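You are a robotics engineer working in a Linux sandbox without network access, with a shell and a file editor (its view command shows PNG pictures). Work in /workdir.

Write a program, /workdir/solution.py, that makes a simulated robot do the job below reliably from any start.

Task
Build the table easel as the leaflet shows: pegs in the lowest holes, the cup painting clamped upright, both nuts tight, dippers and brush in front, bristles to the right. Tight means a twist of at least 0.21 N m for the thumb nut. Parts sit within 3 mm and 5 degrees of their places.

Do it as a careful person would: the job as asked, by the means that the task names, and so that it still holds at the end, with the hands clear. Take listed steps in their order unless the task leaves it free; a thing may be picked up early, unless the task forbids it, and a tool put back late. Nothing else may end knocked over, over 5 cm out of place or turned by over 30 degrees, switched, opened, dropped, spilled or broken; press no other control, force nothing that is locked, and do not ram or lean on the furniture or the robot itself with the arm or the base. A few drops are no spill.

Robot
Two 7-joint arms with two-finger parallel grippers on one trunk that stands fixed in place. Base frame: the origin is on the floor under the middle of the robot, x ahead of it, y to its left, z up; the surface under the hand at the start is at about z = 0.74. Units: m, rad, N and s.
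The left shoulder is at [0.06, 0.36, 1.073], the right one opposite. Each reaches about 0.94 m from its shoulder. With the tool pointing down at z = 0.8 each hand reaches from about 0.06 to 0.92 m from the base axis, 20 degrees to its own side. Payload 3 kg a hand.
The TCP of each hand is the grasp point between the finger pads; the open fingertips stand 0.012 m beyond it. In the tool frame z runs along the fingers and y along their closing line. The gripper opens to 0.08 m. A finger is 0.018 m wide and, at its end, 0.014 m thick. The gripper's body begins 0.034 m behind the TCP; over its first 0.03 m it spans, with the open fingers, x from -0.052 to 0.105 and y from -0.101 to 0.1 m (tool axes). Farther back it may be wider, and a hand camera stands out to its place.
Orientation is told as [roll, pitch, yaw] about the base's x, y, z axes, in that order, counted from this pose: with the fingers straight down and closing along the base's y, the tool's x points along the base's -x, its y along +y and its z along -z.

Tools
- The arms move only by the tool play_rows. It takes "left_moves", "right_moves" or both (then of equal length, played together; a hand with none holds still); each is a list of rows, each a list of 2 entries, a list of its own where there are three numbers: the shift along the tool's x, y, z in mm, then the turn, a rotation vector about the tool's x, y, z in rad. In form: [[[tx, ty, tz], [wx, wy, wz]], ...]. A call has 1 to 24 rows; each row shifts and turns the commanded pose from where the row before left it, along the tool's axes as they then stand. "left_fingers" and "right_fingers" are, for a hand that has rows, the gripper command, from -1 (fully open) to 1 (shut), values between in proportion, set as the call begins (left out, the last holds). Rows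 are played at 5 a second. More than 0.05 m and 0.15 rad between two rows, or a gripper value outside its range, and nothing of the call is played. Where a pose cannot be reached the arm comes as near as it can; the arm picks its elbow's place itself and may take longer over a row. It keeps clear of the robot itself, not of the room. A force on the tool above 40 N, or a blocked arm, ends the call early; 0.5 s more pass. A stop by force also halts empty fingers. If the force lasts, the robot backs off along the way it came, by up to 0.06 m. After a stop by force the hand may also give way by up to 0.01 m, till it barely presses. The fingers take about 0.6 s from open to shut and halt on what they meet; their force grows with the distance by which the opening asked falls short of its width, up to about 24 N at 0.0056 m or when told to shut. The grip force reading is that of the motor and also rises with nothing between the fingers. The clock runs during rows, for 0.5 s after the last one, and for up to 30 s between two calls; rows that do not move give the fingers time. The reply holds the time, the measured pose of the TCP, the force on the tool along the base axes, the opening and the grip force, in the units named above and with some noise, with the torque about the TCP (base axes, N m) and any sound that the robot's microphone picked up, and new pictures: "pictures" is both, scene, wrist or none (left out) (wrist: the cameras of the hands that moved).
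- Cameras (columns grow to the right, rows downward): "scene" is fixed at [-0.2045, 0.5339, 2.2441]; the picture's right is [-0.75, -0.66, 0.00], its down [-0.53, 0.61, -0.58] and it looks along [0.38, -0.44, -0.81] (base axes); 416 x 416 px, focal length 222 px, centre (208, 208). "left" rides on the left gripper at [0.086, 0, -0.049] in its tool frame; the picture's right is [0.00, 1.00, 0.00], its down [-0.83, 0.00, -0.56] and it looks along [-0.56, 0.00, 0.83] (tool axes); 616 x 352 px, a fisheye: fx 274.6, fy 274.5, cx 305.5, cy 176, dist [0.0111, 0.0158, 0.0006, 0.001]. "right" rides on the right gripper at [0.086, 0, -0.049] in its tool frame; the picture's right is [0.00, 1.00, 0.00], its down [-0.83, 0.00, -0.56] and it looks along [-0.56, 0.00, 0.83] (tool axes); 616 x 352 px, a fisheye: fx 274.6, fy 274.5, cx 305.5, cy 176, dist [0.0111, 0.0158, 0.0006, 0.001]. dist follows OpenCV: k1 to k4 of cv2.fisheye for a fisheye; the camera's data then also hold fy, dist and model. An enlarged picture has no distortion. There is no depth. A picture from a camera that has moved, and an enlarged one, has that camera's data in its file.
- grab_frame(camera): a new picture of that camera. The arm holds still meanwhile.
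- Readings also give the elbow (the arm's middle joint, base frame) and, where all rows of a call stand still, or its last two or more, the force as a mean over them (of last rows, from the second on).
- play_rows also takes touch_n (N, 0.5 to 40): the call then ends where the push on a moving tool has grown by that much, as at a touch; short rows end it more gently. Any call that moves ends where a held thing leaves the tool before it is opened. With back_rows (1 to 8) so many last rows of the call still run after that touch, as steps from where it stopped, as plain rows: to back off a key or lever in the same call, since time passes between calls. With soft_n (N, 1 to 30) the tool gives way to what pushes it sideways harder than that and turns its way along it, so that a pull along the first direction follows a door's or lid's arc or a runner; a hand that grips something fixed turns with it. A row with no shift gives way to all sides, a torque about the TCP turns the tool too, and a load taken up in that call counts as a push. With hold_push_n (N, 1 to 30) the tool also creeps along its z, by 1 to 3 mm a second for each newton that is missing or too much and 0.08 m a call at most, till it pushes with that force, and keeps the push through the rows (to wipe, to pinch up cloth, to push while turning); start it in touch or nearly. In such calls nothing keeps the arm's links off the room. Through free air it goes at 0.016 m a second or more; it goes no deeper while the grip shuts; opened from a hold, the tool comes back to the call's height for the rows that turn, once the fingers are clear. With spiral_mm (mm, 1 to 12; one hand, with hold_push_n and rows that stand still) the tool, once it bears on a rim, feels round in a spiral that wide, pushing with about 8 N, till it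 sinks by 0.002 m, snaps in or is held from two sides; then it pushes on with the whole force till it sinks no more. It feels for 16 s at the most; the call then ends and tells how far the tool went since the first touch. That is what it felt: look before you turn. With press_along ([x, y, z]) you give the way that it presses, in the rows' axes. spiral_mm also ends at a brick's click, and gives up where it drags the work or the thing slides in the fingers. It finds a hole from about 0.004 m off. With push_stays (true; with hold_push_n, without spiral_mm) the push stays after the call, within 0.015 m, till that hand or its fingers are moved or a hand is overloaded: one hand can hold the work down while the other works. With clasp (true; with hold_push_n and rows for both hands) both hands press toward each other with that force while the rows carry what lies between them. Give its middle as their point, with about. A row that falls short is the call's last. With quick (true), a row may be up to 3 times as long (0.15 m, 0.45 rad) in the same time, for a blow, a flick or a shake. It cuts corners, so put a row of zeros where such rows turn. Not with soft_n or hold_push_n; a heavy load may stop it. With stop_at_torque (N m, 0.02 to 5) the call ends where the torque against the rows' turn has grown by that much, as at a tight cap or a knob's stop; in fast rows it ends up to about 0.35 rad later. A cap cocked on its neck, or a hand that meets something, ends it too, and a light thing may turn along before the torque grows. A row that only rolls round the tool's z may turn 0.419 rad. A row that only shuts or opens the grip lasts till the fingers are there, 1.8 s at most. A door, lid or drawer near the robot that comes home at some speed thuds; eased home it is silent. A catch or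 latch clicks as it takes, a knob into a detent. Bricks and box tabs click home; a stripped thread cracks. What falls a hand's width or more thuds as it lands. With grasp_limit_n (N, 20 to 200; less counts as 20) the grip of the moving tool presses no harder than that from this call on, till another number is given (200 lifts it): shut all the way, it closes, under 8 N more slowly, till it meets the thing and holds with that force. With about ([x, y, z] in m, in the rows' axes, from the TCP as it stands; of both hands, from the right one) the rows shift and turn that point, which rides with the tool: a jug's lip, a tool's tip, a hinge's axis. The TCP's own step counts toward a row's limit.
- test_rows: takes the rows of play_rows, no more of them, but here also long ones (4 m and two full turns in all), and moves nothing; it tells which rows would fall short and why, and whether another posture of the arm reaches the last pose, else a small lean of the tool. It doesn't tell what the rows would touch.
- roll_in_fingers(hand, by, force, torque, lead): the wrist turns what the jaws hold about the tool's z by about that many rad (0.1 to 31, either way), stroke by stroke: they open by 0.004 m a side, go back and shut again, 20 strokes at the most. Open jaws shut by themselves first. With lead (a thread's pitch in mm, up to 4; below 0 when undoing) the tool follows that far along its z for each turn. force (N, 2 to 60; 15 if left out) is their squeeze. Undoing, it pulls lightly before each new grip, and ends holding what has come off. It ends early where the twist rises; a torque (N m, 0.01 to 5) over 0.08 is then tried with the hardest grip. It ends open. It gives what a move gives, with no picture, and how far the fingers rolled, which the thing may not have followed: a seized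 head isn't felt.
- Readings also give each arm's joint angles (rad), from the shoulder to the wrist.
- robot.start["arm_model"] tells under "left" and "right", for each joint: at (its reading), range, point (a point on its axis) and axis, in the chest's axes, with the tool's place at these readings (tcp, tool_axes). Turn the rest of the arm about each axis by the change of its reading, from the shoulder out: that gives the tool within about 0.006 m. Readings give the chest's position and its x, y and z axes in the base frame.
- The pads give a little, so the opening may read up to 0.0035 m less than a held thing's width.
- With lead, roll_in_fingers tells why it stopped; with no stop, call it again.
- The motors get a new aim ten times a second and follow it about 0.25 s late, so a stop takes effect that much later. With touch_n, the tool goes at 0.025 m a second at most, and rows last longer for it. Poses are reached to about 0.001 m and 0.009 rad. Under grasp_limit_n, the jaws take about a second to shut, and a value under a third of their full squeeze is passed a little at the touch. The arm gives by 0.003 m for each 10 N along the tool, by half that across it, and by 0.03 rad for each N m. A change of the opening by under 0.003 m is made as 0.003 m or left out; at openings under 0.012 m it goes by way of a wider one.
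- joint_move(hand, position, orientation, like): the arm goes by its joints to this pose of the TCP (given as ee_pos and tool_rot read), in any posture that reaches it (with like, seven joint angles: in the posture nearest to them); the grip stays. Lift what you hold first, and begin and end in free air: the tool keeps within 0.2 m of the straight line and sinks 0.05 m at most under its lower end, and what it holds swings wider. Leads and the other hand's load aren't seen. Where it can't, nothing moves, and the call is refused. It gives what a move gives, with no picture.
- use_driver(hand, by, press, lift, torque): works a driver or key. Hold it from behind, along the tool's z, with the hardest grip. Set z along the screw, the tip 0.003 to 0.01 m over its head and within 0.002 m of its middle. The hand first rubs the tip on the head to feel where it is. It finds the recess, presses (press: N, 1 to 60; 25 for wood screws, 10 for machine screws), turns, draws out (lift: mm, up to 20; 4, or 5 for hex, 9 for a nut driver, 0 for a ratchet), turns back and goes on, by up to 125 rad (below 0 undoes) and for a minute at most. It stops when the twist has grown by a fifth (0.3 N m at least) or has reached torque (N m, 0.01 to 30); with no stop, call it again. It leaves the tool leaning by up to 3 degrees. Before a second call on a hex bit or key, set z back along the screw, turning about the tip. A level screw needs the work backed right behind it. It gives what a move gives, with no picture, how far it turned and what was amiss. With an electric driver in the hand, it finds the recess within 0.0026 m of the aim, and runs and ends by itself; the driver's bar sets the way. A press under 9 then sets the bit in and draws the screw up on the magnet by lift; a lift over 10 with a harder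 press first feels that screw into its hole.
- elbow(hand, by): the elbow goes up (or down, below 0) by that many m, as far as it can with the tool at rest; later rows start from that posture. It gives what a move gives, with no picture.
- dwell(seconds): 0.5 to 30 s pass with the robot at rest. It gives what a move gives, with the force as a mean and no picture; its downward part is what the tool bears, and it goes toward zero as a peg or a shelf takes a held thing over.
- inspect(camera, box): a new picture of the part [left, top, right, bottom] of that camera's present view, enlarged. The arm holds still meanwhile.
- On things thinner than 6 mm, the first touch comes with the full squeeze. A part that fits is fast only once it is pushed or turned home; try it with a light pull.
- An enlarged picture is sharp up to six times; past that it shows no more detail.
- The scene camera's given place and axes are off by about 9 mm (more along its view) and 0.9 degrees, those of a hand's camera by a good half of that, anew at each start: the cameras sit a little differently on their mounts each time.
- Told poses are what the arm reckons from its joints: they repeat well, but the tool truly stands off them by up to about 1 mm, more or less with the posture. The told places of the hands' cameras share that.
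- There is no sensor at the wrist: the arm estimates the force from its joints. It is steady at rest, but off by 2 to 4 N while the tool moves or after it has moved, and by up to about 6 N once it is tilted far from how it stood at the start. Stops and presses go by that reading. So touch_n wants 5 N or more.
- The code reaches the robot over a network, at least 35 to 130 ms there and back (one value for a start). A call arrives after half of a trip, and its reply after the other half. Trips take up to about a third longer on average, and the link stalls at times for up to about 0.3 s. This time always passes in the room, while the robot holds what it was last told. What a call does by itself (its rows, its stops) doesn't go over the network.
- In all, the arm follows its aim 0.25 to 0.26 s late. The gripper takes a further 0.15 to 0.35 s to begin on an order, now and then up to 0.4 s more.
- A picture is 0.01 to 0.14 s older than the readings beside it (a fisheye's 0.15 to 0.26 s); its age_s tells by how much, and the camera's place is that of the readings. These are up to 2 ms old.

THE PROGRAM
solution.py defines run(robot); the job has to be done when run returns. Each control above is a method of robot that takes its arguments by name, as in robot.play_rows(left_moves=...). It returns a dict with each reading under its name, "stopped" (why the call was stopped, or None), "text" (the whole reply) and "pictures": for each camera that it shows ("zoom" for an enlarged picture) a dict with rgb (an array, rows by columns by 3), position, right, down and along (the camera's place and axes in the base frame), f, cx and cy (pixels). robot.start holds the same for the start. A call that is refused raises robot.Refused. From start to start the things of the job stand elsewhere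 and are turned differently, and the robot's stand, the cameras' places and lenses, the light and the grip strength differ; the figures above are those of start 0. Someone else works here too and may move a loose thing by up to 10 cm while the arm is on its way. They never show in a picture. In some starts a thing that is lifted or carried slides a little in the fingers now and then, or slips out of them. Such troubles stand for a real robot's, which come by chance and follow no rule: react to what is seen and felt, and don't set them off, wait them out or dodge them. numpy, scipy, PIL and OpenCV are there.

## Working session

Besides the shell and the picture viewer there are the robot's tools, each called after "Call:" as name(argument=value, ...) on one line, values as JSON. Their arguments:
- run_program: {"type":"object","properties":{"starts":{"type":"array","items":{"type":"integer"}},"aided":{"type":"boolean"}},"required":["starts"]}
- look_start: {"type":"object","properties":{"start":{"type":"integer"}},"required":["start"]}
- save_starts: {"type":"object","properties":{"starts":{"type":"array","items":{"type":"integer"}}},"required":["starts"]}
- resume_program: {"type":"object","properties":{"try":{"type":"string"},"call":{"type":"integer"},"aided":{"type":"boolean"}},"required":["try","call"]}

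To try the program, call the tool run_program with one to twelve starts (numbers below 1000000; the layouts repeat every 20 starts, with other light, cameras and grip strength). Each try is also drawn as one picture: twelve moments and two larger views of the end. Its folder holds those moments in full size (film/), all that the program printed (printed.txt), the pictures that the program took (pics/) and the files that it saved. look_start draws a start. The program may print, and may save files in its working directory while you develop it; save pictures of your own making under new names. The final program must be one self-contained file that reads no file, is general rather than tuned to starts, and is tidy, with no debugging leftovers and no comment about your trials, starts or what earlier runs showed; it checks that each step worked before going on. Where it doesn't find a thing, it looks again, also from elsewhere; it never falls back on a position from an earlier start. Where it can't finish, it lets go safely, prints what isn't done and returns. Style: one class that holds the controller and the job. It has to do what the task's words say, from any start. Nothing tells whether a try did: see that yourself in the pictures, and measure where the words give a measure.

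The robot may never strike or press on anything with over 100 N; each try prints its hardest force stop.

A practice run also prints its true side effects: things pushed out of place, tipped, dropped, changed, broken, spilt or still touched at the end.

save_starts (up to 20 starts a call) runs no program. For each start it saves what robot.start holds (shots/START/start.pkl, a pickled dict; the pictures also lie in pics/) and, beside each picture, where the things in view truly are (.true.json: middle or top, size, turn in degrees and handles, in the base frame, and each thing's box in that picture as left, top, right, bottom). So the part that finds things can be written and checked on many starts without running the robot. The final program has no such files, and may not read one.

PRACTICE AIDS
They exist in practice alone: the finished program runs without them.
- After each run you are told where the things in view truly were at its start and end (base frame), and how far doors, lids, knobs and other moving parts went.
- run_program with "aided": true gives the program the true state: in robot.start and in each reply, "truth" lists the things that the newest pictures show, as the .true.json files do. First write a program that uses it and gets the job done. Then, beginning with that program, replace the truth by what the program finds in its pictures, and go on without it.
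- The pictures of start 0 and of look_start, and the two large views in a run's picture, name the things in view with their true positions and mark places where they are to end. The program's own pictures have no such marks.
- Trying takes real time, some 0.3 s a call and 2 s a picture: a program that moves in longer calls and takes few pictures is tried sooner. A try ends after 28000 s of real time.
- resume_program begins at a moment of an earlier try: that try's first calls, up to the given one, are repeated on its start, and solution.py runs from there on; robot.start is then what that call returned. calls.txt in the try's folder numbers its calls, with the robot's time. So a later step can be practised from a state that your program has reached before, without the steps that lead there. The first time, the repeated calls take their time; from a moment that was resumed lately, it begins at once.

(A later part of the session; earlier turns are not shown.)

```bash
cd /workdir; cat src/35_arm.py src/37_kinds.py
```

```text
# ---------------------------------------------------------------- the arm and its room

HANDS = ('left', 'right')
OTHER = {'left': 'right', 'right': 'left'}
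DOWN = spin(Y, 180)
OPEN = 80.0
HAND_BLOCKS = np.array([box(-21, 21, -102, 102, -60, -34), box(-30, 30, -102, 102, -106, -60),
                        box(-52, -20, -17, 17, -82, -46), box(20, 85, -6, 6, -100, -66),
                        box(-45, 45, -35, 35, -170, -105), box(-30, 30, -95, 95, -150, -106)])
CAMERA_MOUNT, CAMERA_BLOCKS = shift(90, 0, -65.5) @ spin(Y, -34), np.array([box(-13, 13, -13, 13, -13, 13)])
WRIST_BLOCKS = np.array([box(-46, 46, -46, 46, -90, 50), box(46, 136, -52, 52, -50, 48)])
FOREARM_BLOCKS = np.array([box(-60, 60, -60, 60, 100, 440), box(-55, 55, 30, 120, -55, 200)])


def finger_blocks(opening):
    return np.array([box(-half, half, side * opening / 2, side * (opening / 2 + thick), z0, z1) for side in (1, -1)
                     for half, thick, z0, z1 in ((9, 14, -8, 12), (10.5, 22, -20, -8), (10.5, 27, -34, -20))])


def frames(origins, x_axes, z_axes):
    poses = np.tile(np.eye(4), (len(origins), 1, 1))
    poses[:, :3] = np.stack([x_axes, np.cross(z_axes, x_axes), z_axes, origins], 2)
    return poses


def posture(arm, positions, directions):
    """How the arm stands, elbow up, with the tool at these positions and pointing in these directions."""
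    flange = positions - 207 * directions
    side = unit(np.cross(Z, flange - arm.shoulder))
    back = unit(np.cross(side, directions))
    wrist = flange + 88 * back
    span = np.linalg.norm(wrist - arm.shoulder, axis=1, keepdims=True)
    out = (wrist - arm.shoulder) / span
    ahead = (span ** 2 + 327 ** 2 - 393 ** 2) / (2 * span)
    elbow = arm.shoulder + ahead * out + np.sqrt(np.maximum(327 ** 2 - ahead ** 2, 0)) * np.cross(out, side)
    forearm = unit(wrist - elbow)
    bend = np.degrees(np.arctan2(-(forearm * back).sum(1), (forearm * directions).sum(1))) - 12
    return Record(side=side, back=back, span=span[:, 0], bend=bend, lean=np.abs((directions * side).sum(1)),
                  wrist=frames(flange, back, directions), forearm=frames(wrist, unit(np.cross(side, forearm)), -forearm))


def twist(arm, tools):
    """The last joint's angle in degrees, counted from the middle of its range."""
    back = posture(arm, tools[:, :3, 3], tools[:, :3, 2]).back
    turn = np.arctan2((back * tools[:, :3, 1]).sum(1), (back * tools[:, :3, 0]).sum(1))
    return wrapped(np.degrees(turn) - arm.middle)


def strain(arm, tools):
    """How awkward tool poses are for the arm: 0 at ease, 1 at the limit."""
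    stance = posture(arm, tools[:, :3, 3], tools[:, :3, 2])
    return np.max([(stance.span - 660) / 48, (330 - stance.span) / 60, (10 - stance.bend) / 30,
                   (stance.bend - 120) / 30, (stance.lean - 0.3) / 0.45, (np.abs(twist(arm, tools)) - 125) / 30,
                   (0.6 + tools[:, 2, 2]) / 0.4, np.zeros(len(tools))], 0)


def forward(arm, joints):
    """For rows of joint angles: the tool poses, and how each joint moves them (by 300 mm and rad)."""
    poses, lines = np.tile(np.eye(4), (len(joints), 1, 1)), []
    for point, axis, change in zip(arm.points, arm.axes, (joints - arm.joints).T):
        lines.append((poses[:, :3, :3] @ point + poses[:, :3, 3], poses[:, :3, :3] @ axis))
        turn = np.tile(np.eye(4), (len(joints), 1, 1))
        turn[:, :3, :3] = Rotation.from_rotvec(np.outer(change, axis)).as_matrix()
        poses = poses @ frame(point) @ turn @ frame(-point)
    poses = poses @ arm.first
    return poses, np.stack([np.hstack([np.cross(axis, poses[:, :3, 3] - point) / 300, axis]) for point, axis in lines], 2)


def joints_for(arm, tools):
    """The joint angles, elbow up, that put the tool at each of the poses."""
    out = tools[:, :3, 3] - 207 * tools[:, :3, 2] - arm.shoulder
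    joints = np.tile([0, 0.3, 0, 1.9, 0, 1.0, 0], (len(tools), 1))
    joints[:, 0] = np.arctan2(out[:, 1], out[:, 0]) * np.sign(arm.axes[0, 2])
    joints[:, 6] = np.radians(twist(arm, tools) + arm.middle) * arm.sense
    for _ in range(25):
        poses, gains = forward(arm, joints)
        turn = Rotation.from_matrix(tools[:, :3, :3] @ poses[:, :3, :3].swapaxes(1, 2)).as_rotvec()
        upright = -joints * (0, 0, 0.5, 0, 0.15, 0, 0)
        error = np.hstack([(tools - poses)[:, :3, 3] / 300, turn]) - (gains @ upright[..., None])[..., 0]
        change = upright + (np.linalg.pinv(gains) @ error[..., None])[..., 0]
        joints += change / np.maximum(1, np.abs(change).max(1, keepdims=True) / 0.3)
    return joints


def glide(start, end, step):
    """Poses from start to end, which differ in position only."""
    return np.linspace(start, end, int(np.linalg.norm(end - start) / step) + 2)


def rows_through(start, legs):
    """Rows for play_rows that lead from start through legs of (pose, longest step)."""
    rows = []
    for end, step in legs:
        turn = as_six(inverse(start) @ end)[3:]
        count = int(max(np.linalg.norm((end - start)[:3, 3]) / step, np.linalg.norm(turn) / 0.145)) + 1
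        stride = start[:3, :3].T @ (end - start)[:3, 3] / count
        rows += [[Rotation.from_rotvec(-turn * k / count).apply(stride).tolist(), (turn / count).tolist()]
                 for k in range(count)]
        start = end
    return rows


def solids(poses, blocks, margin=0.0):
    """Blocks placed at poses: for each its centre, its three axes and its half sizes."""
    poses = np.reshape(poses, (-1, 1, 4, 4))
    placed = np.empty((len(poses), len(blocks), 5, 3))
    placed[:, :, 1:4] = poses[..., :3, :3].swapaxes(-1, -2)
    placed[:, :, 0] = np.einsum('pbij,bi->pbj', placed[:, :, 1:4], blocks.mean(1)) + poses[..., :3, 3]
    placed[:, :, 4] = (blocks[:, 1] - blocks[:, 0]) / 2 + margin
    return placed


def arm_solids(arm, tools, margin=0.0):
    stance, inward = posture(arm, tools[:, :3, 3], tools[:, :3, 2]), np.diag([1, -np.sign(arm.middle), 1, 1])
    return np.hstack([solids(tools, HAND_BLOCKS, margin), solids(tools @ CAMERA_MOUNT, CAMERA_BLOCKS, margin),
                      solids(stance.wrist, WRIST_BLOCKS, margin), solids(stance.forearm @ inward, FOREARM_BLOCKS, margin)])


def clearance(moving, fixed, plenty=40.0):
    """For each set of moving solids, the least gap to the fixed ones (negative where they overlap)."""
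    def half_extent(items, axes):
        return np.einsum('nai,ni->na', np.abs(axes @ items[:, 1:4].swapaxes(1, 2)), items[:, 4])

    flat = moving.reshape(-1, 5, 3)
    apart = np.abs(flat[:, None, 0] - fixed[:, 0]) - half_extent(flat, np.eye(3))[:, None] - half_extent(fixed, np.eye(3))
    i, j = np.nonzero(apart.max(2) < plenty)
    a, b = flat[i], fixed[j]
    axes = np.hstack([a[:, 1:4], b[:, 1:4], unit(np.cross(a[:, 1:4, None], b[:, None, 1:4]) + 1e-6).reshape(-1, 9, 3)])
    gaps = np.abs(np.einsum('nai,ni->na', axes, b[:, 0] - a[:, 0])) - half_extent(a, axes) - half_extent(b, axes)
    least = np.full(len(flat), plenty)
    np.minimum.at(least, i, gaps.max(1))
    return least.reshape(moving.shape[:2]).min(1)


# ---------------------------------------------------------------- how each part is handled

def grips(points, width, yaws, pitches, depth=0.0, gaps=(6,), cost=0.0, rolls=(0,)):
    """Tool poses in a part's axes; of each list the first is liked best.
    depth: how far beyond the TCP the point lies; gaps: the play of each open finger."""
    return [Record(pose=shift(*point) @ spin(Z, yaw) @ spin(X, roll) @ spin(Y, -pitch) @ DOWN @ shift(z=-depth),
                   width=width, opening=width + 2 * gap, depth=depth,
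                   cost=cost + abs(pitch - pitches[0]) / 10 + abs(roll - rolls[0]) / 10 + gaps[0] - gap
                   + np.linalg.norm(np.subtract(point, points[0])) / 20)
            for point, yaw, pitch, roll, gap in itertools.product(points, yaws, pitches, rolls, gaps)]


def bar_grips(width, height):
    return grips([(0, y, height) for y in (0, 15, -15, 30, -30)], width, (90, -90), (0, 10, -10, 20, -20), gaps=(6, 3))


def turns(axis, step):
    return [spin(axis, degrees) for degrees in range(0, 360, step)]


def pair(x, y, z):
    return [(x, y, z), (x, -y, z)]


def kind(model, holds, joints, alike=(np.eye(4),), draw=20 * Z, leans=(0,), short=0.0, press=7.0):
    """joints: the points where it meets what carries it; alike: turns that leave it the same;
    draw: its way out of where it lies; leans: by how many degrees the fingers may be askew when they take it;
    short: how far before its seat it is let go, to be pushed home afterwards; press: the force that seats it."""
    return Record(model=model, grips=holds, joints=np.array(joints, float), alike=np.array(alike), draw=draw,
                  leans=leans, short=short, press=press)


KINDS = {
    'foot': kind(FOOT, grips([(-30, 0, 21)], 47, (0, 180), (0, 10, -10, 20, -20), gaps=(7,))
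                 + grips([(19.5, 40, 17), (19.5, -40, 17)], 63, (90, -90), (0, 10, -10, 20, -20), cost=3),
                 pair(35, 100, 31)),
    'upright': kind(UPRIGHT, grips([(0, 0, 200)], 24, (0,), (45, 40, 50, 35, 55), gaps=(8,)),
                    pair(-8, 12, 0) + pair(8, 12, 0), turns(Z, 180), 36 * Z, press=20),
    'peg': kind(PEG, grips([(-17, 0, 0)], 14, (0,), (26, 24, 22), depth=6), pair(16, 4, 0), turns(X, 5), -20 * X,
                short=11),
    'ledge': kind(LEDGE, bar_grips(54, 16), pair(11, 100, 0), draw=30 * Z),
    'painting': kind(PAINTING, grips([(0, y, 123) for y in (0, 15, -15, 30, -30)], 4, (90, -90),
                                     (0, 10, -10, 20, -20), depth=5, gaps=(8,)),
                     pair(0, 88, 0), draw=32 * Z, leans=range(-20, 21, 4)),
    'clamp': kind(CLAMP, bar_grips(49, 15), pair(8.5, 100, 0)),
    'rail': kind(RAIL, bar_grips(24, 14.5), pair(0, 100, 0), turns(Z, 180)),
    'washer': kind(WASHER, grips([(0, 0, 1.5)], 22, (0,), (10, 0, 20, 30), depth=8), [(0, 0, 0)], turns(Z, 15)),
    'nut': kind(NUT, grips([(0, 0, 11)], 28, (0,), (0,), depth=5), [(0, 0, 0)], turns(Z, 15)),
    'dipper': kind(DIPPER, grips([(0, 0, 25)], 36, (0,), (20, 15, 25, 30), depth=5, gaps=(5, 3)),
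                   pair(-13, 13, 0) + pair(13, 13, 0), turns(Z, 15)),
    'brush': kind(BRUSH, grips([(0, y, 0) for y in (-5, 10, -20)], 9, (90, -90), (0,), depth=7, gaps=(5,),
                               rolls=(0, 24, -24, 27, -27)), [(0, 72, 0), (0, -45, 0), (0, -110, 0)]),
}


def step(name, on, seat, entry, holder=None, loose=None):
    """on: the parts that carry it; seat: its place on them; entry: from there to where it first meets them;
    holder: its place in a holder of the tray; loose: roughly where on the tray to search for it."""
    return Record(name=name, kind=KINDS[name.split()[-1]], on=on, seat=shift(*seat), entry=entry,
                  holder=holder, loose=loose)


UPRIGHTS = ('right upright', 'left upright')
LEAFLET = [
    step('foot', (), (0, 0, 0), 4 * Z),
    step('right upright', ('foot',), (35, -100, 4), 26 * Z, holder=(-10, 560, 4)),
    step('left upright', ('foot',), (35, 100, 4), 26 * Z, holder=(-10, 660, 4)),
    step('right peg', ('right upright',), (-8, 0, 45), -18 * X, holder=(-85, 100, 16.5)),
    step('left peg', ('left upright',), (-8, 0, 45), -18 * X, holder=(-85, 40, 16.5)),
    step('ledge', UPRIGHTS, (-11, 0, 52), 191 * Z, loose=(-220, 590)),
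    step('painting', ('ledge',), (-6, 0, 14), 8 * Z, holder=(0, 0, 0)),
    step('clamp', UPRIGHTS, (-8.5, 0, 190), 53 * Z, loose=(-150, 590)),
    step('rail', UPRIGHTS, (0, 0, 215), 28 * Z, loose=(-100, 590)),
    step('right washer', ('right upright',), (0, 0, 227), 16 * Z, holder=(-85, -30, 10)),
    step('left washer', ('left upright',), (0, 0, 227), 16 * Z, holder=(-85, -90, 10)),
    step('right nut', ('right upright',), (0, 0, 230), 13 * Z, loose=(-170, 70)),
    step('left nut', ('left upright',), (0, 0, 230), 13 * Z, loose=(-170, 70)),
    step('right dipper', ('foot',), (-30, -40, 6), 12 * Z, loose=(-170, -60)),
    step('left dipper', ('foot',), (-30, 40, 6), 12 * Z, loose=(-170, -60)),
    step('brush', ('foot',), (-67, 0, 38.5), 5 * Z, holder=(-250, 10, 16.5)),
]
ROOM_BLOCKS = np.array([box(-420, 600, -700, 1300, -60, -11), box(60, 600, 100, 1000, -11, 130),
                        box(100, 600, 350, 1000, 0, 330), box(-1000, 600, 900, 1000, -60, 900)])
```

```bash
cd /workdir; cat src/50_builder.py
```

```text
# ---------------------------------------------------------------- the job

MAT_HEIGHT = 752.0
HOVER = 55.0
CAMERA_DOUBT = spread(0.8, 0.2)
STILL = [[0, 0, 0], [0, 0, 0]]


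class EaselBuilder:
    """Finds the kit with the hand cameras and builds the easel in the leaflet's order.
    Whatever goes wrong in a step is raised as RuntimeError, and the step is tried afresh."""

    def __init__(self, robot):
        self.robot = robot
        self.readings = dict(robot.start)
        self.arms = {hand: self.describe_arm(hand) for hand in HANDS}
        self.parts = {item.name: Record(**vars(item), pose=None, base=None, done=False) for item in LEAFLET}
        self.tray = None

    def describe_arm(self, hand):
        model, picture = self.readings['arm_model'][hand], self.readings['pictures'][hand]
        sense = -np.sign(np.dot(model['axis'][6], model['tool_axes'][2]))
        points = 1000 * np.add(model['point'], self.readings['chest position'])
        shoulder = points[1]
        return Record(points=points, axes=unit(np.array(model['axis'])), joints=np.array(model['at']), sense=sense,
                      first=self.told(hand), shoulder=shoulder, middle=sense * np.degrees(np.mean(model['range'][6])),
                      lens=inverse(self.told(hand)) @ self.told_camera(picture), picture=picture,
                      park=frame(shoulder + (400, 0, 30)) @ DOWN,
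                      aim=self.told(hand), lens_error=np.eye(4), tilt=np.eye(3), held=None, grip=None)

    # ------------------------------------------------------------ readings and plain moves

    def call(self, control, **arguments):
        try:
            reply = getattr(self.robot, control)(**arguments)
        except self.robot.Refused as refusal:
            raise RuntimeError(f'{control} was refused: {refusal}') from refusal
        self.readings.update(reply)
        return reply

    def told(self, hand):
        turn = Rotation.from_euler('xyz', self.readings[f'{hand}_tool_rot']).as_matrix()
        return frame(1000 * np.array(self.readings[f'{hand}_ee_pos']), turn) @ DOWN

    @staticmethod
    def told_camera(picture):
        axes = Rotation.from_matrix(np.c_[picture['right'], picture['down'], picture['along']])
        return frame(1000 * np.array(picture['position']), axes.as_matrix())

    def tool(self, hand):
        told = self.told(hand)
        return frame(told[:3, 3], self.arms[hand].tilt @ told[:3, :3])

    def opening(self, hand):
        return 1000 * self.readings[f'{hand}_width']

    def play(self, hand, legs, **options):
        """Moves through legs of (pose, longest step); tells why it was stopped, or None."""
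        arm = self.arms[hand]
        legs = [(frame(pose[:3, 3], arm.tilt.T @ pose[:3, :3]), stride) for pose, stride in legs]
        rows = rows_through(arm.aim, legs)
        for first in range(0, len(rows), 24):
            stopped = self.call('play_rows', **{f'{hand}_moves': rows[first:first + 24]}, **options)['stopped']
            if stopped:
                arm.aim = self.told(hand)
                return stopped
        arm.aim = legs[-1][0]
        return None

    def move(self, hand, poses, stride=45.0, **options):
        """A move on which nothing should be met."""
        self.arrive(hand, poses[-1], self.play(hand, [(pose, stride) for pose in (*poses, poses[-1])], **options))

    def arrive(self, hand, goal, stopped):
        short = np.linalg.norm((self.tool(hand) - goal)[:3, 3])
        if stopped or short > 1.5:
            self.arms[hand].aim = self.told(hand)
        if stopped or short > 6:
            raise RuntimeError(f'the {hand} hand did not get there ({stopped or "it fell short"})')

    @staticmethod
    def fingers(hand, opening):
        return {f'{hand}_fingers': float(np.clip(1 - 2 * opening / OPEN, -1, 1))}

    def set_fingers(self, hand, opening):
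        self.call('play_rows', **{f'{hand}_moves': [STILL]}, **self.fingers(hand, opening))

    # ------------------------------------------------------------ where things are

    def base_pose(self, base):
        return np.eye(4) if base is None else self.tool(base) if base in HANDS else self.place(base)

    def place(self, name):
        return self.base_pose(self.parts[name].base) @ self.parts[name].pose

    def set_place(self, name, pose, base):
        """base: the hand or the part that it moves with, or None."""
        self.parts[name].base, self.parts[name].pose = base, inverse(self.base_pose(base)) @ pose

    def bodies(self, without=()):
        """Pose and blocks of the tray and of every part whose place is known."""
        known = [(self.place(name), part.kind.model.blocks) for name, part in self.parts.items()
                 if part.pose is not None and name not in without]
        return known + ([] if self.tray is None else [(self.tray, TRAY.blocks)])

    def obstacles(self, without=(), arm_of=None):
        room = (shift(900, -300, MAT_HEIGHT) if self.tray is None else self.tray, ROOM_BLOCKS)
        found = [solids(*body)[0] for body in [room, *self.bodies(without)]]
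        if arm_of:
            tool = self.tool(arm_of)[None]
            found += [arm_solids(self.arms[arm_of], tool, 20)[0], solids(tool, finger_blocks(self.opening(arm_of)), 10)[0]]
        return np.vstack(found)

    # ------------------------------------------------------------ finding a way

    def free_room(self, hand, tools, fixed):
        """The least gap of the arm, its fingers and its load at each of the tool poses."""
        arm = self.arms[hand]
        moving = [arm_solids(arm, tools), solids(tools, finger_blocks(self.opening(hand) if arm.held else OPEN))]
        if arm.held:
            part = self.parts[arm.held]
            moving.append(solids(tools @ part.pose, part.kind.model.blocks))
        return clearance(np.hstack(moving), fixed)

    def ways(self, hand, goal):
        """Poses to pass, and chains of their numbers from the tool (0) to the goal (1), the shortest first.
        A chain's first and last legs are straight, the others go by the joints."""
        arm, poses, chains = self.arms[hand], [self.tool(hand), goal], [(0, 0, 1, 1)]
        for height in range(820, 1400, 50):
            first = len(poses)
            poses += [moved(pose, max(height - pose[2, 3], 0) * Z + pull * unit((arm.shoulder - pose[:3, 3]) * (1, 1, 0)))
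                      for pose in (poses[0], goal) for pull in (0, 70, 160)]
            poses.append(moved(arm.park, (height - arm.park[2, 3]) * Z))
            for up, down in itertools.product((0, first, first + 1, first + 2), (1, first + 3, first + 4, first + 5)):
                chains += [(0, up, down, 1), (0, up, first + 6, down, 1)]
        poses = np.array(poses)
        return poses, sorted(set(chains), key=lambda chain: 25 * len(set(chain)) + np.linalg.norm(
            np.diff(poses[list(chain), :3, 3], axis=0), axis=1).sum())

    def route(self, hand, goal):
        """The poses and joint angles of the shortest free chain to the goal, or None."""
        arm, fixed = self.arms[hand], self.obstacles([self.arms[hand].held], OTHER[hand])
        poses, chains = self.ways(hand, goal)
        joints, room = joints_for(arm, poses), self.free_room(hand, poses, fixed)
        most_strain = max(1.05, strain(arm, poses[:2]).max() + 0.05)
        usable = (strain(arm, poses) < most_strain) & ((room > 10) | (np.arange(len(poses)) < 2))

        @functools.cache
        def spare(start, end, straight):
            """The least room on a leg; near the ends of the way it need be no more than there."""
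            if straight:
                tools = glide(poses[start], poses[end], 12)
            else:
                tools = forward(arm, glide(joints[start], joints[end], 0.03))[0]
                if tools[:, 2, 3].min() < min(poses[[start, end], 2, 3]) - 30:
                    return 0.0
            if strain(arm, tools).max() > most_strain:
                return 0.0
            from_ends = np.linalg.norm(tools[:, None, :3, 3] - poses[:2, :3, 3], axis=2)
            gaps = self.free_room(hand, tools, fixed)
            return np.where(gaps < (room[:2] - 1 + from_ends / 8).min(1), gaps, np.maximum(gaps, 25)).min()

        for wanted, chain in itertools.product((25, 10), chains):
            if usable[list(chain)].all() and all(spare(*leg, k in (0, len(chain) - 2)) >= wanted
                                                 for k, leg in enumerate(zip(chain, chain[1:])) if leg[0] != leg[1]):
                return poses[list(chain)], joints[list(chain)]
        return None

    def follow(self, hand, poses, joints):
        arm = self.arms[hand]
        if not np.allclose(poses[0], poses[1]):
            self.move(hand, [poses[1]], 30)
        for pose, angles in zip(poses[2:-1], joints[2:-1]):
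            turn = Rotation.from_matrix(arm.tilt.T @ (pose @ DOWN)[:3, :3]).as_euler('xyz')
            reply = self.call('joint_move', hand=hand, position=list(pose[:3, 3] / 1000), orientation=list(turn),
                              like=list(angles))
            arm.aim = self.told(hand)
            self.arrive(hand, pose, reply['stopped'])
        if not np.allclose(poses[-2], poses[-1]):
            self.move(hand, [poses[-1]], 30)

    def travel(self, hand, goal):
        """Goes to a pose through free air; the other hand makes way if it has to."""
        other = OTHER[hand]
        near = self.free_room(hand, goal[None], arm_solids(self.arms[other], self.tool(other)[None], 20)[0])[0] < 10
        way = None if near and not self.arms[other].held else self.route(hand, goal)
        if way is None and not self.arms[other].held and not self.parked(other):
            aside = self.route(other, self.arms[other].park)
            if aside:
                self.follow(other, *aside)
            way = self.route(hand, goal)
        if way is None:
            raise RuntimeError(f'no free way for the {hand} hand')
        self.follow(hand, *way)
        if not self.arms[hand].held and self.opening(hand) < OPEN - 4:
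            self.set_fingers(hand, OPEN)

    def parked(self, hand):
        return np.linalg.norm((self.tool(hand) - self.arms[hand].park)[:3, 3]) < 20

    # ------------------------------------------------------------ looking

    def view_of(self, hand, picture):
        arm, tool = self.arms[hand], self.tool(hand)
        mount = inverse(self.told(hand)) @ self.told_camera(picture)
        image = cv2.GaussianBlur(np.sqrt(np.asarray(picture['rgb'], np.float32) / 255), (0, 0), 0.7)
        return Record(image=image, camera=tool @ mount @ arm.lens_error, f=picture['f'], dist=picture.get('dist'),
                      centre=np.array([picture['cx'], picture['cy']]) - 0.5, grain=0.015,
                      hand=(tool, finger_blocks(self.opening(hand)) + [[-2], [2]]),
                      other=(self.tool(OTHER[hand]), np.vstack([HAND_BLOCKS, finger_blocks(self.opening(OTHER[hand]))])))

    def snap(self, hand, points=None):
        """A picture; given points, one that is enlarged round them."""
        if points is not None:
            whole = self.view_of(hand, self.arms[hand].picture)
            lens = self.tool(hand) @ self.arms[hand].lens @ self.arms[hand].lens_error
            pixels, size = project(whole, carry(inverse(lens), points)), np.array(whole.image.shape[1::-1])
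            low, high = np.clip([pixels.min(0), pixels.max(0)], 0, size)
            half = np.minimum(np.maximum((high - low) / 2 + 8, 50), size / 2)
            if half.max() < 220:
                middle = np.clip((low + high) / 2, half, size - half)
                reply = self.call('inspect', camera=hand, box=[int(edge) for edge in (*(middle - half), *(middle + half))])
                return self.view_of(hand, reply['pictures']['zoom'])
        return self.view_of(hand, self.call('grab_frame', camera=hand)['pictures'][hand])

    def viewpoints(self, hand, points, distances, elevations, without=(), room=20):
        """Reachable, free tool poses whose camera is aimed at the points, and the share of them that each sees."""
        arm, middle = self.arms[hand], points.mean(0)
        tools = np.array([frame(middle) @ spin(Z, yaw) @ spin(Y, elevation) @ frame(turn=np.c_[Y, Z, X])
                          @ shift(z=-distance) @ inverse(arm.lens)
                          for yaw, elevation, distance in itertools.product(range(0, 360, 15), elevations, distances)])
        tools = tools[strain(arm, tools) < 0.8]
        tools = tools[self.free_room(hand, tools, self.obstacles([arm.held], self.busy(OTHER[hand]))) >= room]
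        screens = self.bodies(without)
        if self.busy(OTHER[hand]):
            screens.append((self.tool(OTHER[hand]), np.vstack([HAND_BLOCKS, finger_blocks(self.opening(OTHER[hand]))])))
        eyes = np.repeat((tools @ arm.lens)[:, :3, 3], len(points), 0)
        targets = np.tile(points, (len(tools), 1))
        blocked = np.any([hidden(carry(inverse(pose), targets), carry(inverse(pose), eyes), blocks)
                          for pose, blocks in screens], 0)
        return tools, 1 - blocked.reshape(len(tools), len(points)).mean(1)

    def busy(self, hand):
        return hand if self.arms[hand].held else None

    def look(self, hand, points, distances=(260, 330), elevations=(45, 60, 75), without=(), unlike=(), margin=0.0):
        """Goes where the camera sees the points well, from another side than the views in `unlike`."""
        arm = self.arms[hand]
        tools, seen = self.viewpoints(hand, points, distances, elevations, without)
        if not len(tools):
            raise RuntimeError(f'the {hand} camera finds no place to look from')
        rays = unit(points.mean(0) - (tools @ arm.lens)[:, :3, 3])
        cost = (10 * (1 - seen) + strain(arm, tools) + np.abs(twist(arm, tools) - twist(arm, self.tool(hand)[None])) / 120
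                + np.linalg.norm((tools - self.tool(hand))[:, :3, 3], axis=1) / 400
                + np.linalg.norm(points.mean(0) - (tools @ arm.lens)[:, :3, 3], axis=1) / 100)
        for view in unlike:
            cost += 6 * (rays @ unit(points.mean(0) - view.camera[:3, 3])) ** 2
        self.travel(hand, tools[np.argmin(cost)])
        return self.snap(hand, around(points, margin))

    def extent(self, name, margin=0.0):
        return carry(self.place(name), corners(self.parts[name].kind.model.bounds + [[-margin], [margin]]))

    def observe(self, doubts, views):
        """Corrects the places of the parts in `doubts` (name: spread) from the views, allowing each view
        a small error of its own. Gives each part's best score."""
        names = list(doubts)
        places = [self.place(name) for name in names]
        information = np.diag(1 / np.hstack([*doubts.values(), *[CAMERA_DOUBT] * len(views)]) ** 2)
        evidence, scores = np.zeros(len(information)), dict.fromkeys(names, 0.0)
        for (i, name), (j, view) in itertools.product(enumerate(names), enumerate(views, len(names))):
            found = fit(self.parts[name].kind.model, places[i], [view], np.hypot(doubts[name], spread(1.2, 0.4)),
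                        [view.other, *self.bodies([name])])
            scores[name] = max(scores[name], found.score)
            if found.score < 0.5:
                continue
            camera = inverse(places[i]) @ view.camera
            depth = np.r_[0.004 * camera[:3, 3], 0, 0, 0]
            weight = np.linalg.inv(9 * np.linalg.inv(found.information) + np.outer(depth, depth))
            link = np.zeros((6, len(information)))
            link[:, 6 * i:6 * i + 6], link[:, 6 * j:6 * j + 6] = np.eye(6), adjoint(camera)
            information += link.T @ weight @ link
            evidence += link.T @ weight @ as_six(inverse(places[i]) @ found.pose)
        for name, place, change in zip(names, places, np.linalg.solve(information, evidence).reshape(-1, 6)):
            self.set_place(name, place @ nudge(change), self.parts[name].base)
        return scores

    def detect(self, model, rests, yaws, view, centre, reach, doubt, cover=()):
        """The best fit of a model anywhere within reach of centre."""
        guesses = [guess for rest in rests for guess in search(model, rest, yaws, view, centre, reach)]
        return sorted((fit(model, guess, [view], doubt, cover) for guess in guesses), key=lambda found: -found.score)

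    # ------------------------------------------------------------ getting to know the place

    def calibrate(self, hand):
        """Finds how the camera sits on the hand, and the hand's tilt, from views of the foot."""
        arm, sights = self.arms[hand], []
        tools, _ = self.viewpoints(hand, self.extent('foot'), (290,), (35, 50, 65, 80), ['foot'], room=40)
        chosen = [int(np.argmin(np.linalg.norm(tools - self.tool(hand), axis=(1, 2))))]
        while len(chosen) < 6:
            apart = np.linalg.norm(tools[:, None, :3, :3] - tools[chosen, :3, :3], axis=(2, 3))
            chosen.append(int(np.argmax(apart.min(1))))
        tools = tools[chosen]
        order = np.argsort(twist(arm, tools) * np.sign(arm.middle))
        for tool in tools[order[::-1]]:
            self.travel(hand, tool)
            view = self.snap(hand, self.extent('foot', 15))
            found = fit(FOOT, self.place('foot'), [view], spread(10, 1.5), [view.other])
            if found.score > 0.62:
                sights.append((self.told(hand), inverse(view.camera) @ found.pose))
        if len(sights) < 5:
            raise RuntimeError(f'the {hand} camera did not see the foot often enough')
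        rough = shift(*self.place('foot')[:2, 3], MAT_HEIGHT) @ spin(Z, heading(self.place('foot')))
        usual = np.r_[spread(6, 0.8), spread((30, 30, 1.5), (0.05, 0.05, 5)), np.full(3, 0.007)]

        def misfit(errors):
            tilt = Rotation.from_rotvec(errors[12:]).as_matrix()
            return np.hstack([as_six(inverse(rough @ nudge(errors[6:12])) @ frame(told[:3, 3], tilt @ told[:3, :3])
                                     @ arm.lens @ nudge(errors[:6]) @ sight) / spread(0.3, 0.08)
                              for told, sight in sights] + [errors / usual])

        solution = least_squares(misfit, np.zeros(15), x_scale=usual, loss='soft_l1', f_scale=2)
        if np.abs(solution.fun[:-15]).max() > 8:
            raise RuntimeError(f'the views of the {hand} camera disagree')
        arm.lens_error, arm.tilt = nudge(solution.x[:6]), Rotation.from_rotvec(solution.x[12:]).as_matrix()
        self.set_place('foot', rough @ nudge(solution.x[6:12]), None)
        return solution

    def find_tray(self, views):
        best = max((found for view in views for found in
                    self.detect(TRAY, [shift(z=MAT_HEIGHT)], range(-15, 16), view, np.array([870.0, -280, 0]),
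                                (130, 220), spread(8, 1.5))), key=lambda found: found.score)
        if best.score < 0.55:
            raise RuntimeError('the mat was not found')
        self.tray = shift(*best.pose[:2, 3], MAT_HEIGHT) @ spin(Z, heading(best.pose))
        for name, part in self.parts.items():
            if part.holder:
                self.set_place(name, self.tray @ shift(*part.holder), None)

    def find_loose(self, name, view, centre, reach):
        part = self.parts[name]
        yaws = range(0, 360 // len(part.kind.alike), 3) if len(part.kind.alike) < 3 else [0]
        model, others = part.kind.model, self.bodies([name])
        fixed = np.vstack([solids(*body)[0] for body in others[:-1]])
        doubt = spread((5, 5, 3), (8, 3, 2)) if len(yaws) > 1 else spread((2, 2, 1.5), 1)
        finds = self.detect(model, [shift(z=MAT_HEIGHT)], yaws, view, centre, reach, doubt, [view.other])
        if len(yaws) > 1 and finds[0].score < 0.75:
            tipped = [shift(z=MAT_HEIGHT - 2) @ spin(Y, tip) for tip in (-20, -10, 10, 20)]
            finds = sorted(finds + self.detect(model, tipped, yaws, view, centre, reach, doubt, [view.other]),
                           key=lambda found: -found.score)
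        if len(part.kind.alike) == 1:
            finds += [fit(model, found.pose @ spin(Z, 180), [view], doubt, [view.other]) for found in finds[:2]]
        finds = [found for found in finds if found.score > 0.5 and clearance(solids(found.pose, model.blocks), fixed)[0] > -9]
        if not finds:
            raise RuntimeError(f'the {name} was not found')
        best = max(finds, key=lambda found: found.score)
        self.set_place(name, best.pose, None)
        return best

    def survey(self):
        first = {hand: self.view_of(hand, self.readings['pictures'][hand]) for hand in HANDS}
        self.find_tray([first['right']])
        self.find_loose('foot', first['left'], carry(self.tray, (-150, 280, 0)), (200, 260))
        for hand in ('right', 'left'):
            self.calibrate(hand)
        view = self.look('right', carry(self.tray, corners(box(-285, 35, -130, 150, 0, 0))), (380,), (55, 65), self.parts)
        self.find_tray([view])
        view = self.snap('right', carry(self.tray, corners(box(-230, -110, -130, 150, 0, 30))))
        for name in ('right nut', 'left nut', 'right dipper', 'left dipper'):
            self.find_loose(name, view, carry(self.tray, (*self.parts[name].loose, 0)), 110)
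        view = self.look('left', carry(self.tray, corners(box(-360, -40, 430, 800, 0, 0))), (380,), (65, 75), self.parts)
        for name in ('ledge', 'clamp', 'rail'):
            self.find_loose(name, view, carry(self.tray, (*self.parts[name].loose, 0)), 160)
#MORE#


def run(robot):
    EaselBuilder(robot).run()
```

```bash
cd /workdir; cat src/60_plan.py src/62_handle.py; cat dev/tail.py dev/build.sh dev/l.sh dev/x.py
```

```text
    # ------------------------------------------------------------ choosing a grip

    def effort(self, hand, runs, opening, fixed):
        """The cost of each run of tool poses: infinite where it is out of reach or has no room."""
        arm, length = self.arms[hand], runs.shape[1]
        worst = strain(arm, runs.reshape(-1, 4, 4)).reshape(-1, length).max(1)
        cost, reached = np.full(len(runs), np.inf), worst <= 1
        if reached.any():
            tools = runs[reached].reshape(-1, 4, 4)
            room = np.minimum(clearance(arm_solids(arm, tools), fixed, 14),
                              5 * clearance(solids(tools, finger_blocks(opening)), fixed, 3)).reshape(-1, length).min(1)
            cost[reached] = np.where(room > 2, 6 * worst[reached] ** 2 + (14 - room) ** 2 / 12, np.inf)
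        return cost

    def taking(self, hand, name, grip, place, fixed):
        """The cost of taking a part with a grip, and the tool's pose for it."""
        sort = self.parts[name].kind
        askew = np.array([shift(z=grip.depth) @ spin(X, lean) @ shift(z=-grip.depth) for lean in sort.leans])
        tools = ((place @ sort.alike @ grip.pose)[:, None] @ askew).reshape(-1, 4, 4)
        runs = np.stack([tools, tools @ shift(z=-25), tools @ shift(z=-HOVER), moved(tools, self.way_out(name, place))], 1)
        cost = self.effort(hand, runs, grip.opening, fixed) + np.tile(np.abs(sort.leans) / 2, len(sort.alike))
        cost += np.abs(twist(self.arms[hand], tools) + self.arms[hand].middle) / 200
        return cost.min(), tools[np.argmin(cost)]

    def giving(self, hand, name, grip, goal, entry, fixed):
        """The cost of setting a part at its goal with a grip, and which of its like turns is best for that."""
        alike, short = self.parts[name].kind.alike, self.parts[name].kind.short
        tools, away = goal @ frame(short * unit(entry)) @ alike @ grip.pose, goal[:3, :3] @ (entry + 25 * unit(entry))
        runs = np.stack([moved(tools, share * away) for share in (0, 0.25, 0.5, 1)], 1)
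        cost = self.effort(hand, runs, grip.opening, fixed)
        cost += np.abs(twist(self.arms[hand], tools) + self.arms[hand].middle) / 200
        return cost.min(), alike[np.argmin(cost)]

    def way_out(self, name, place):
        return place[:3, :3] @ self.parts[name].kind.draw

    def plan(self, name, place, goal, entry):
        """The best hand and grip to take a part from a place to a goal, or None."""
        sort, fixed = self.parts[name].kind, self.obstacles([name])
        best = Record(cost=np.inf)
        for hand, grip in itertools.product(HANDS, sorted(sort.grips, key=lambda grip: grip.cost)):
            if grip.cost < best.cost:
                cost, tool = self.taking(hand, name, grip, place, fixed)
                if grip.cost + cost < best.cost:
                    more, turn = self.giving(hand, name, grip, goal, entry, fixed)
                    if grip.cost + cost + more < best.cost:
                        best = Record(cost=grip.cost + cost + more, hand=hand, grip=grip, tool=tool, turn=turn)
        return best if best.cost < np.inf else None

    def seat(self, name):
        """Where a part belongs, from where the parts that carry it now are."""
        part = self.parts[name]
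        if len(part.on) == 1:
            return self.place(part.on[0]) @ part.seat
        feet, tops = (np.array([carry(self.place(post), height * Z) for post in part.on]) for height in (0, 215))
        up = unit(tops.mean(0) - feet.mean(0))
        return frames([feet.mean(0)], [unit(np.cross(tops[1] - tops[0], up))], [up])[0] @ part.seat

    def rehearse(self, site):
        """The cost of the whole job with the foot at a site."""
        kept, total = {name: (part.pose, part.base) for name, part in self.parts.items()}, 0.0
        for name, part in self.parts.items():
            goal = self.seat(name) if part.on else site
            plan = self.plan(name, self.place(name), goal, part.entry)
            total += plan.cost if plan else 100 if part.holder or not part.on else 25
            self.set_place(name, goal, None)
        for name, part in self.parts.items():
            part.pose, part.base = kept[name]
        return total

    def choose_site(self):
        """The free place on the mat where the arms can build the easel most easily."""
        others = np.vstack([solids(*body)[0] for body in self.bodies(['foot'])[:-1]]
                           + [solids(self.tray, TRAY.blocks[1:])[0]])
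        sites = [self.tray @ shift(-215, y) @ spin(Z, yaw) for y in range(270, 390, 20) for yaw in (0, 15, 30)]
        room = clearance(solids(np.array(sites), FOOT.blocks), others, 25)
        costs = [self.rehearse(site) + (25 - gap) / 3 if gap > 5 else np.inf for site, gap in zip(sites, room)]
        if min(costs) == np.inf:
            raise RuntimeError('there is no room to build the easel')
        return sites[np.argmin(costs)]

    # ------------------------------------------------------------ taking and setting down

    def take(self, name, plan):
        hand, grip, arm = plan.hand, plan.grip, self.arms[plan.hand]
        on_part = inverse(self.place(name)) @ plan.tool
        self.travel(hand, plan.tool @ shift(z=-HOVER))
        if self.observe({name: spread((2.5, 2.5, 0.7), (1, 1, 1.5))}, [self.snap(hand, self.extent(name, 12))])[name] < 0.55:
            raise RuntimeError(f'the {name} is not where it was')
        tool = self.place(name) @ on_part
        self.move(hand, [tool @ shift(z=-30)], 15, **self.fingers(hand, grip.opening))
        if self.play(hand, [(tool, 4), (tool, 4)], touch_n=7):
            self.move(hand, [self.tool(hand) @ shift(z=-HOVER)], 15)
            raise RuntimeError(f'the fingers met something beside the {name}')
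        self.set_fingers(hand, 0)
        if not -4.5 < self.opening(hand) - grip.width < 2.5:
            self.set_fingers(hand, grip.opening)
            self.move(hand, [tool @ shift(z=-HOVER)], 15)
            raise RuntimeError(f'the {name} is not between the fingers')
        out = self.way_out(name, self.place(name))
        arm.held, arm.grip = name, grip
        self.set_place(name, self.place(name), hand)
        self.move(hand, [moved(tool, out)], 4)

    def sight(self, name, hand, goal_points):
        """Looks at a held part and at what is to carry it in the same pictures."""
        part = self.parts[name]
        points = np.vstack([carry(self.place(name), part.kind.joints), goal_points])
        views = []
        for _ in range(2):
            views.append(self.look(OTHER[hand], points, (170, 240, 320, 400), (15, 30, 45, 60), [name, *part.on], views, 45))
        doubts = {name: spread(1.5, 1), **{carrier: spread(1.5, 0.5) for carrier in part.on}}
        scores = self.observe(doubts, views)
        if min(scores.values()) < 0.55:
            raise RuntimeError(f'the {min(scores, key=scores.get)} is not where it should be')

    def put(self, name, turn, site=None):
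        part = self.parts[name]
        hand, sort = part.base, part.kind
        arm, length = self.arms[hand], np.linalg.norm(part.entry)

        def tool_at(height):
            goal = self.seat(name) if site is None else site
            return goal @ frame(height * unit(part.entry)) @ turn @ inverse(part.pose)

        def height():
            return (self.tool(hand) - tool_at(0))[:3, 3] @ (tool_at(1) - tool_at(0))[:3, 3]

        self.travel(hand, tool_at(length + 25))
        self.move(hand, [tool_at(length + 10)], 5)
        if site is None:
            self.sight(name, hand, carry(self.seat(name) @ frame(part.entry), sort.joints))
        self.move(hand, [tool_at(length + 4)], 3)
        inside = max(length - 5, sort.short)
        stopped = self.play(hand, [(tool_at(inside), 1)], touch_n=6)
        if not stopped and not sort.short:
            self.play(hand, [(tool_at(min(inside, 3)), 4.5), (tool_at(-2 - 0.3 * sort.press), 1)], touch_n=sort.press)
        if height() > sort.short + 2:
            left = height()
            self.move(hand, [tool_at(length + 10)], 4)
            raise RuntimeError(f'the {name} stopped {left:.0f} mm short')
        self.move(hand, [tool_at(height() + 0.5)], 1)
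        self.set_fingers(hand, arm.grip.opening)
        clear = tool_at(length + 25)
        self.set_place(name, self.place(name), 'foot' if site is None else None)
        arm.held = None
        self.move(hand, [clear], 10)

    def install(self, name, site=None):
        part = self.parts[name]
        plan = self.plan(name, self.place(name), self.seat(name) if site is None else site, part.entry)
        self.take(name, plan)
        self.put(name, plan.turn, site)
        view = self.look(plan.hand, carry(self.place(name), part.kind.joints), margin=70)
        self.observe({name: spread(2, 1)}, [view])


# ======================================================== development only
import pickle, os, glob, traceback
np.set_printoptions(precision=2, suppress=True, linewidth=200)
DEV = Record(calls=0, n=0, t0=time.time(), quiet=False)
def show(T): return f"{T[:3,3]} {Rotation.from_matrix(T[:3,:3]).as_euler('xyz',degrees=True)}"
def log(*a): print(f'[{DEV.calls}]', *a)
class Proxy:
    def __init__(s, robot): s.r = robot; s.start = robot.start; s.Refused = robot.Refused
    def __getattr__(s, k):
        def f(**kw):
            r = getattr(s.r, k)(**kw); DEV.calls += 1
            for l in r['text'].split('\n'):
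                if l and not l.startswith(('left_','right_','time_s','chest','left joints','right joints','taken','every row')) and 'times; it has' not in l: log('   >>', k, l[:300])
            if r.get('stopped'): log('   STOP', r['stopped'][:200])
            return r
        return f
_snap = EaselBuilder.snap
def snap(self, hand, points=None):
    v = _snap(self, hand, points); v.n = DEV.n; DEV.n += 1
    d = dict(vars(v)); d['image'] = (v.image * 255).round().astype(np.uint8); d['fits'] = []; d['call'] = DEV.calls
    v.dump = d; pickle.dump(d, open(f'v{v.n:03d}.pkl', 'wb'))
    return v
EaselBuilder.snap = snap
_fit = fit
def fit(model, guess, views, doubt, cover=(), search=True):
    r = _fit(model, guess, views, doubt, cover, search)
    name = [k for k, m in globals().items() if m is model][0]
    for v in views:
        if hasattr(v, 'dump'):
            v.dump['fits'].append(dict(name=name, guess=guess, pose=r.pose, score=r.score, doubt=doubt, cover=list(cover), count=r.count))
            pickle.dump(v.dump, open(f'v{v.n:03d}.pkl', 'wb'))
            if not DEV.quiet: log(f'   fit v{v.n} {name} score {r.score:.2f} n {r.count} change', as_six(inverse(guess) @ r.pose) * [1, 1, 1, 57.3, 57.3, 57.3])
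    return r
def wrap(name, before=None, after=None):
    f = getattr(EaselBuilder, name, None)
    if f is None: return
    def g(self, *a, **k):
        if before: before(self, *a, **k)
        r = f(self, *a, **k)
        if after: after(self, r, *a, **k)
        return r
    setattr(EaselBuilder, name, g)
def save(self, tag):
    d = {k: v for k, v in vars(self).items() if k != 'robot'}
    pickle.dump((d, DEV.calls, DEV.n), open(f'state_{DEV.calls:04d}.pkl', 'wb'))
    log(f'=== STATE {tag} robot time {self.readings["time_s"]} real {time.time() - DEV.t0:.0f}')
def restore(robot, runid, call):
    self = EaselBuilder.__new__(EaselBuilder)
    d, DEV.calls, DEV.n = pickle.load(open(glob.glob(f'/workdir/runs/{runid}*/state_{call:04d}.pkl')[0], 'rb'))
    vars(self).update(d); self.robot = Proxy(robot); self.readings.update(robot.start)
    for item in LEAFLET: vars(self.parts[item.name]).update(vars(item))
    return self
def quiet(v): DEV.quiet = v
wrap('detect', lambda s, *a, **k: quiet(True), lambda s, r, *a, **k: (quiet(False), log('   detect', np.array([f.score for f in r[:6]]))))
wrap('calibrate', None, lambda s, r, h: log('calib', h, r.x[:3], r.x[3:6] * 1000, 'tilt', r.x[12:] * 1000, 'foot', show(s.place('foot')), 'res', np.abs(r.fun[:-15]).reshape(-1, 6).max(0)))
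wrap('find_loose', None, lambda s, r, n, *a, **k: log('found', n, show(s.place(n))))
wrap('find_tray', None, lambda s, r, *a: log('tray', show(s.tray)))
wrap('observe', None, lambda s, r, d, v: [log('   obs', n, show(s.place(n))) for n in d])
def ori(p,yaw=0,pitch=0,roll=0): return frame(p)@spin(Z,yaw)@spin(X,roll)@spin(Y,-pitch)@DOWN
_play = EaselBuilder.play
def play(self, hand, legs, **o):
    r = _play(self, hand, legs, **o)
    if legs[-1][1] < 16:
        d = as_six(inverse(legs[-1][0]) @ self.tool(hand))
        log(f'   play {hand} {o} to', legs[-1][0][:3, 3], 'err', (self.tool(hand) - legs[-1][0])[:3, 3], d[3:] * 1000, 'F', np.array(self.readings[hand + '_contact_force']), f'w {self.opening(hand):.1f}')
    return r
EaselBuilder.play = play
wrap('set_fingers', None, lambda s, r, h, o: log('   fingers', h, o, s.opening(h), s.readings[h + '_grasp_force'], 'F', np.array(s.readings[h + '_contact_force'])))
wrap('take', lambda s, n, p: log('TAKE', n, p.hand, f'{p.cost:.1f}', show(p.tool @ DOWN), 'opening', p.grip.opening))
wrap('put', lambda s, n, *a, **k: log('PUT', n))
wrap('choose_site', None, lambda s, r: log('site', show(inverse(s.tray) @ r), show(r)))
wrap('install', None, lambda s, r, n, *a, **k: (log('  off seat', as_six(inverse(s.seat(n)) @ s.place(n)) * [1, 1, 1, 57.3, 57.3, 57.3]) if s.parts[n].on else 0, save(s, n)))
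def swivel(b, hand):
    arm = b.arms[hand]; t = b.told(hand); st = posture(arm, t[None, :3, 3], t[None, :3, 2])
    e = np.array(b.readings[hand + '_elbow']) * 1000
    return f"{hand} tcp {t[:3,3].round()} tw {twist(arm, t[None])[0]:.0f} lean {st.lean[0]:.2f} elbow {e.round()} side {(e - arm.shoulder) @ st.side[0]:.0f} q {np.array(b.readings[hand + '_joint angles'])} t {b.readings['time_s']}"
wrap('follow', None, lambda s, r, h, p, j: log('   went', [tuple(x) for x in p[1:-1, :3, 3].round().astype(int).tolist()], swivel(s, h), 'dq', np.abs(np.array(s.readings[h + '_joint angles']) - j[-1]).max().round(2)))
def steps(robot, runid, call, names):
    if runid: b = restore(robot, runid, call)
    else:
        b = EaselBuilder(Proxy(robot)); b.survey(); b.site = b.choose_site(); save(b, 'survey')
    try:
        for n in names: b.install(n, b.site if n == 'foot' else None)
    except Exception:
        log(traceback.format_exc()[-900:]); save(b, 'crash')
    return b
#!/bin/bash
# build.sh            -> clean final file;  build.sh X.py -> with dev tail and X.py
cd /workdir
python3 - "$@" <<'P'
import glob,sys
parts={f:open(f).read() for f in sorted(glob.glob('src/*.py'))}
more=''.join(v for f,v in parts.items() if f.startswith('src/6'))
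s=''.join(v for f,v in parts.items() if not f.startswith('src/6')).replace('#MORE#\n',more)
import re
s=re.sub(r'\n+(# -{60,} )',r'\n\n\n\1',s)
if len(sys.argv)>1: s+=open('dev/tail.py').read()+open('dev/'+sys.argv[1]).read()
open('solution.py','w').write(s); compile(s,'solution.py','exec')
P
#!/bin/bash
# last run's log, short
d=$(ls -d /workdir/runs/${1:-*}*/ | tail -1); grep -v -E "${2:-NOTHING}" $d/printed.txt | grep -v '>> play_rows stopped' | sed -E 's/ elbow .* t ([0-9.]+) dq/ t \1 dq/; s/went .* (left|right) tcp/went \1/; s/the force on the tool changed by.*/touch/' | cut -c1-${3:-200}
def run(robot):
    steps(robot,'014',50,['right upright','left upright'])
```

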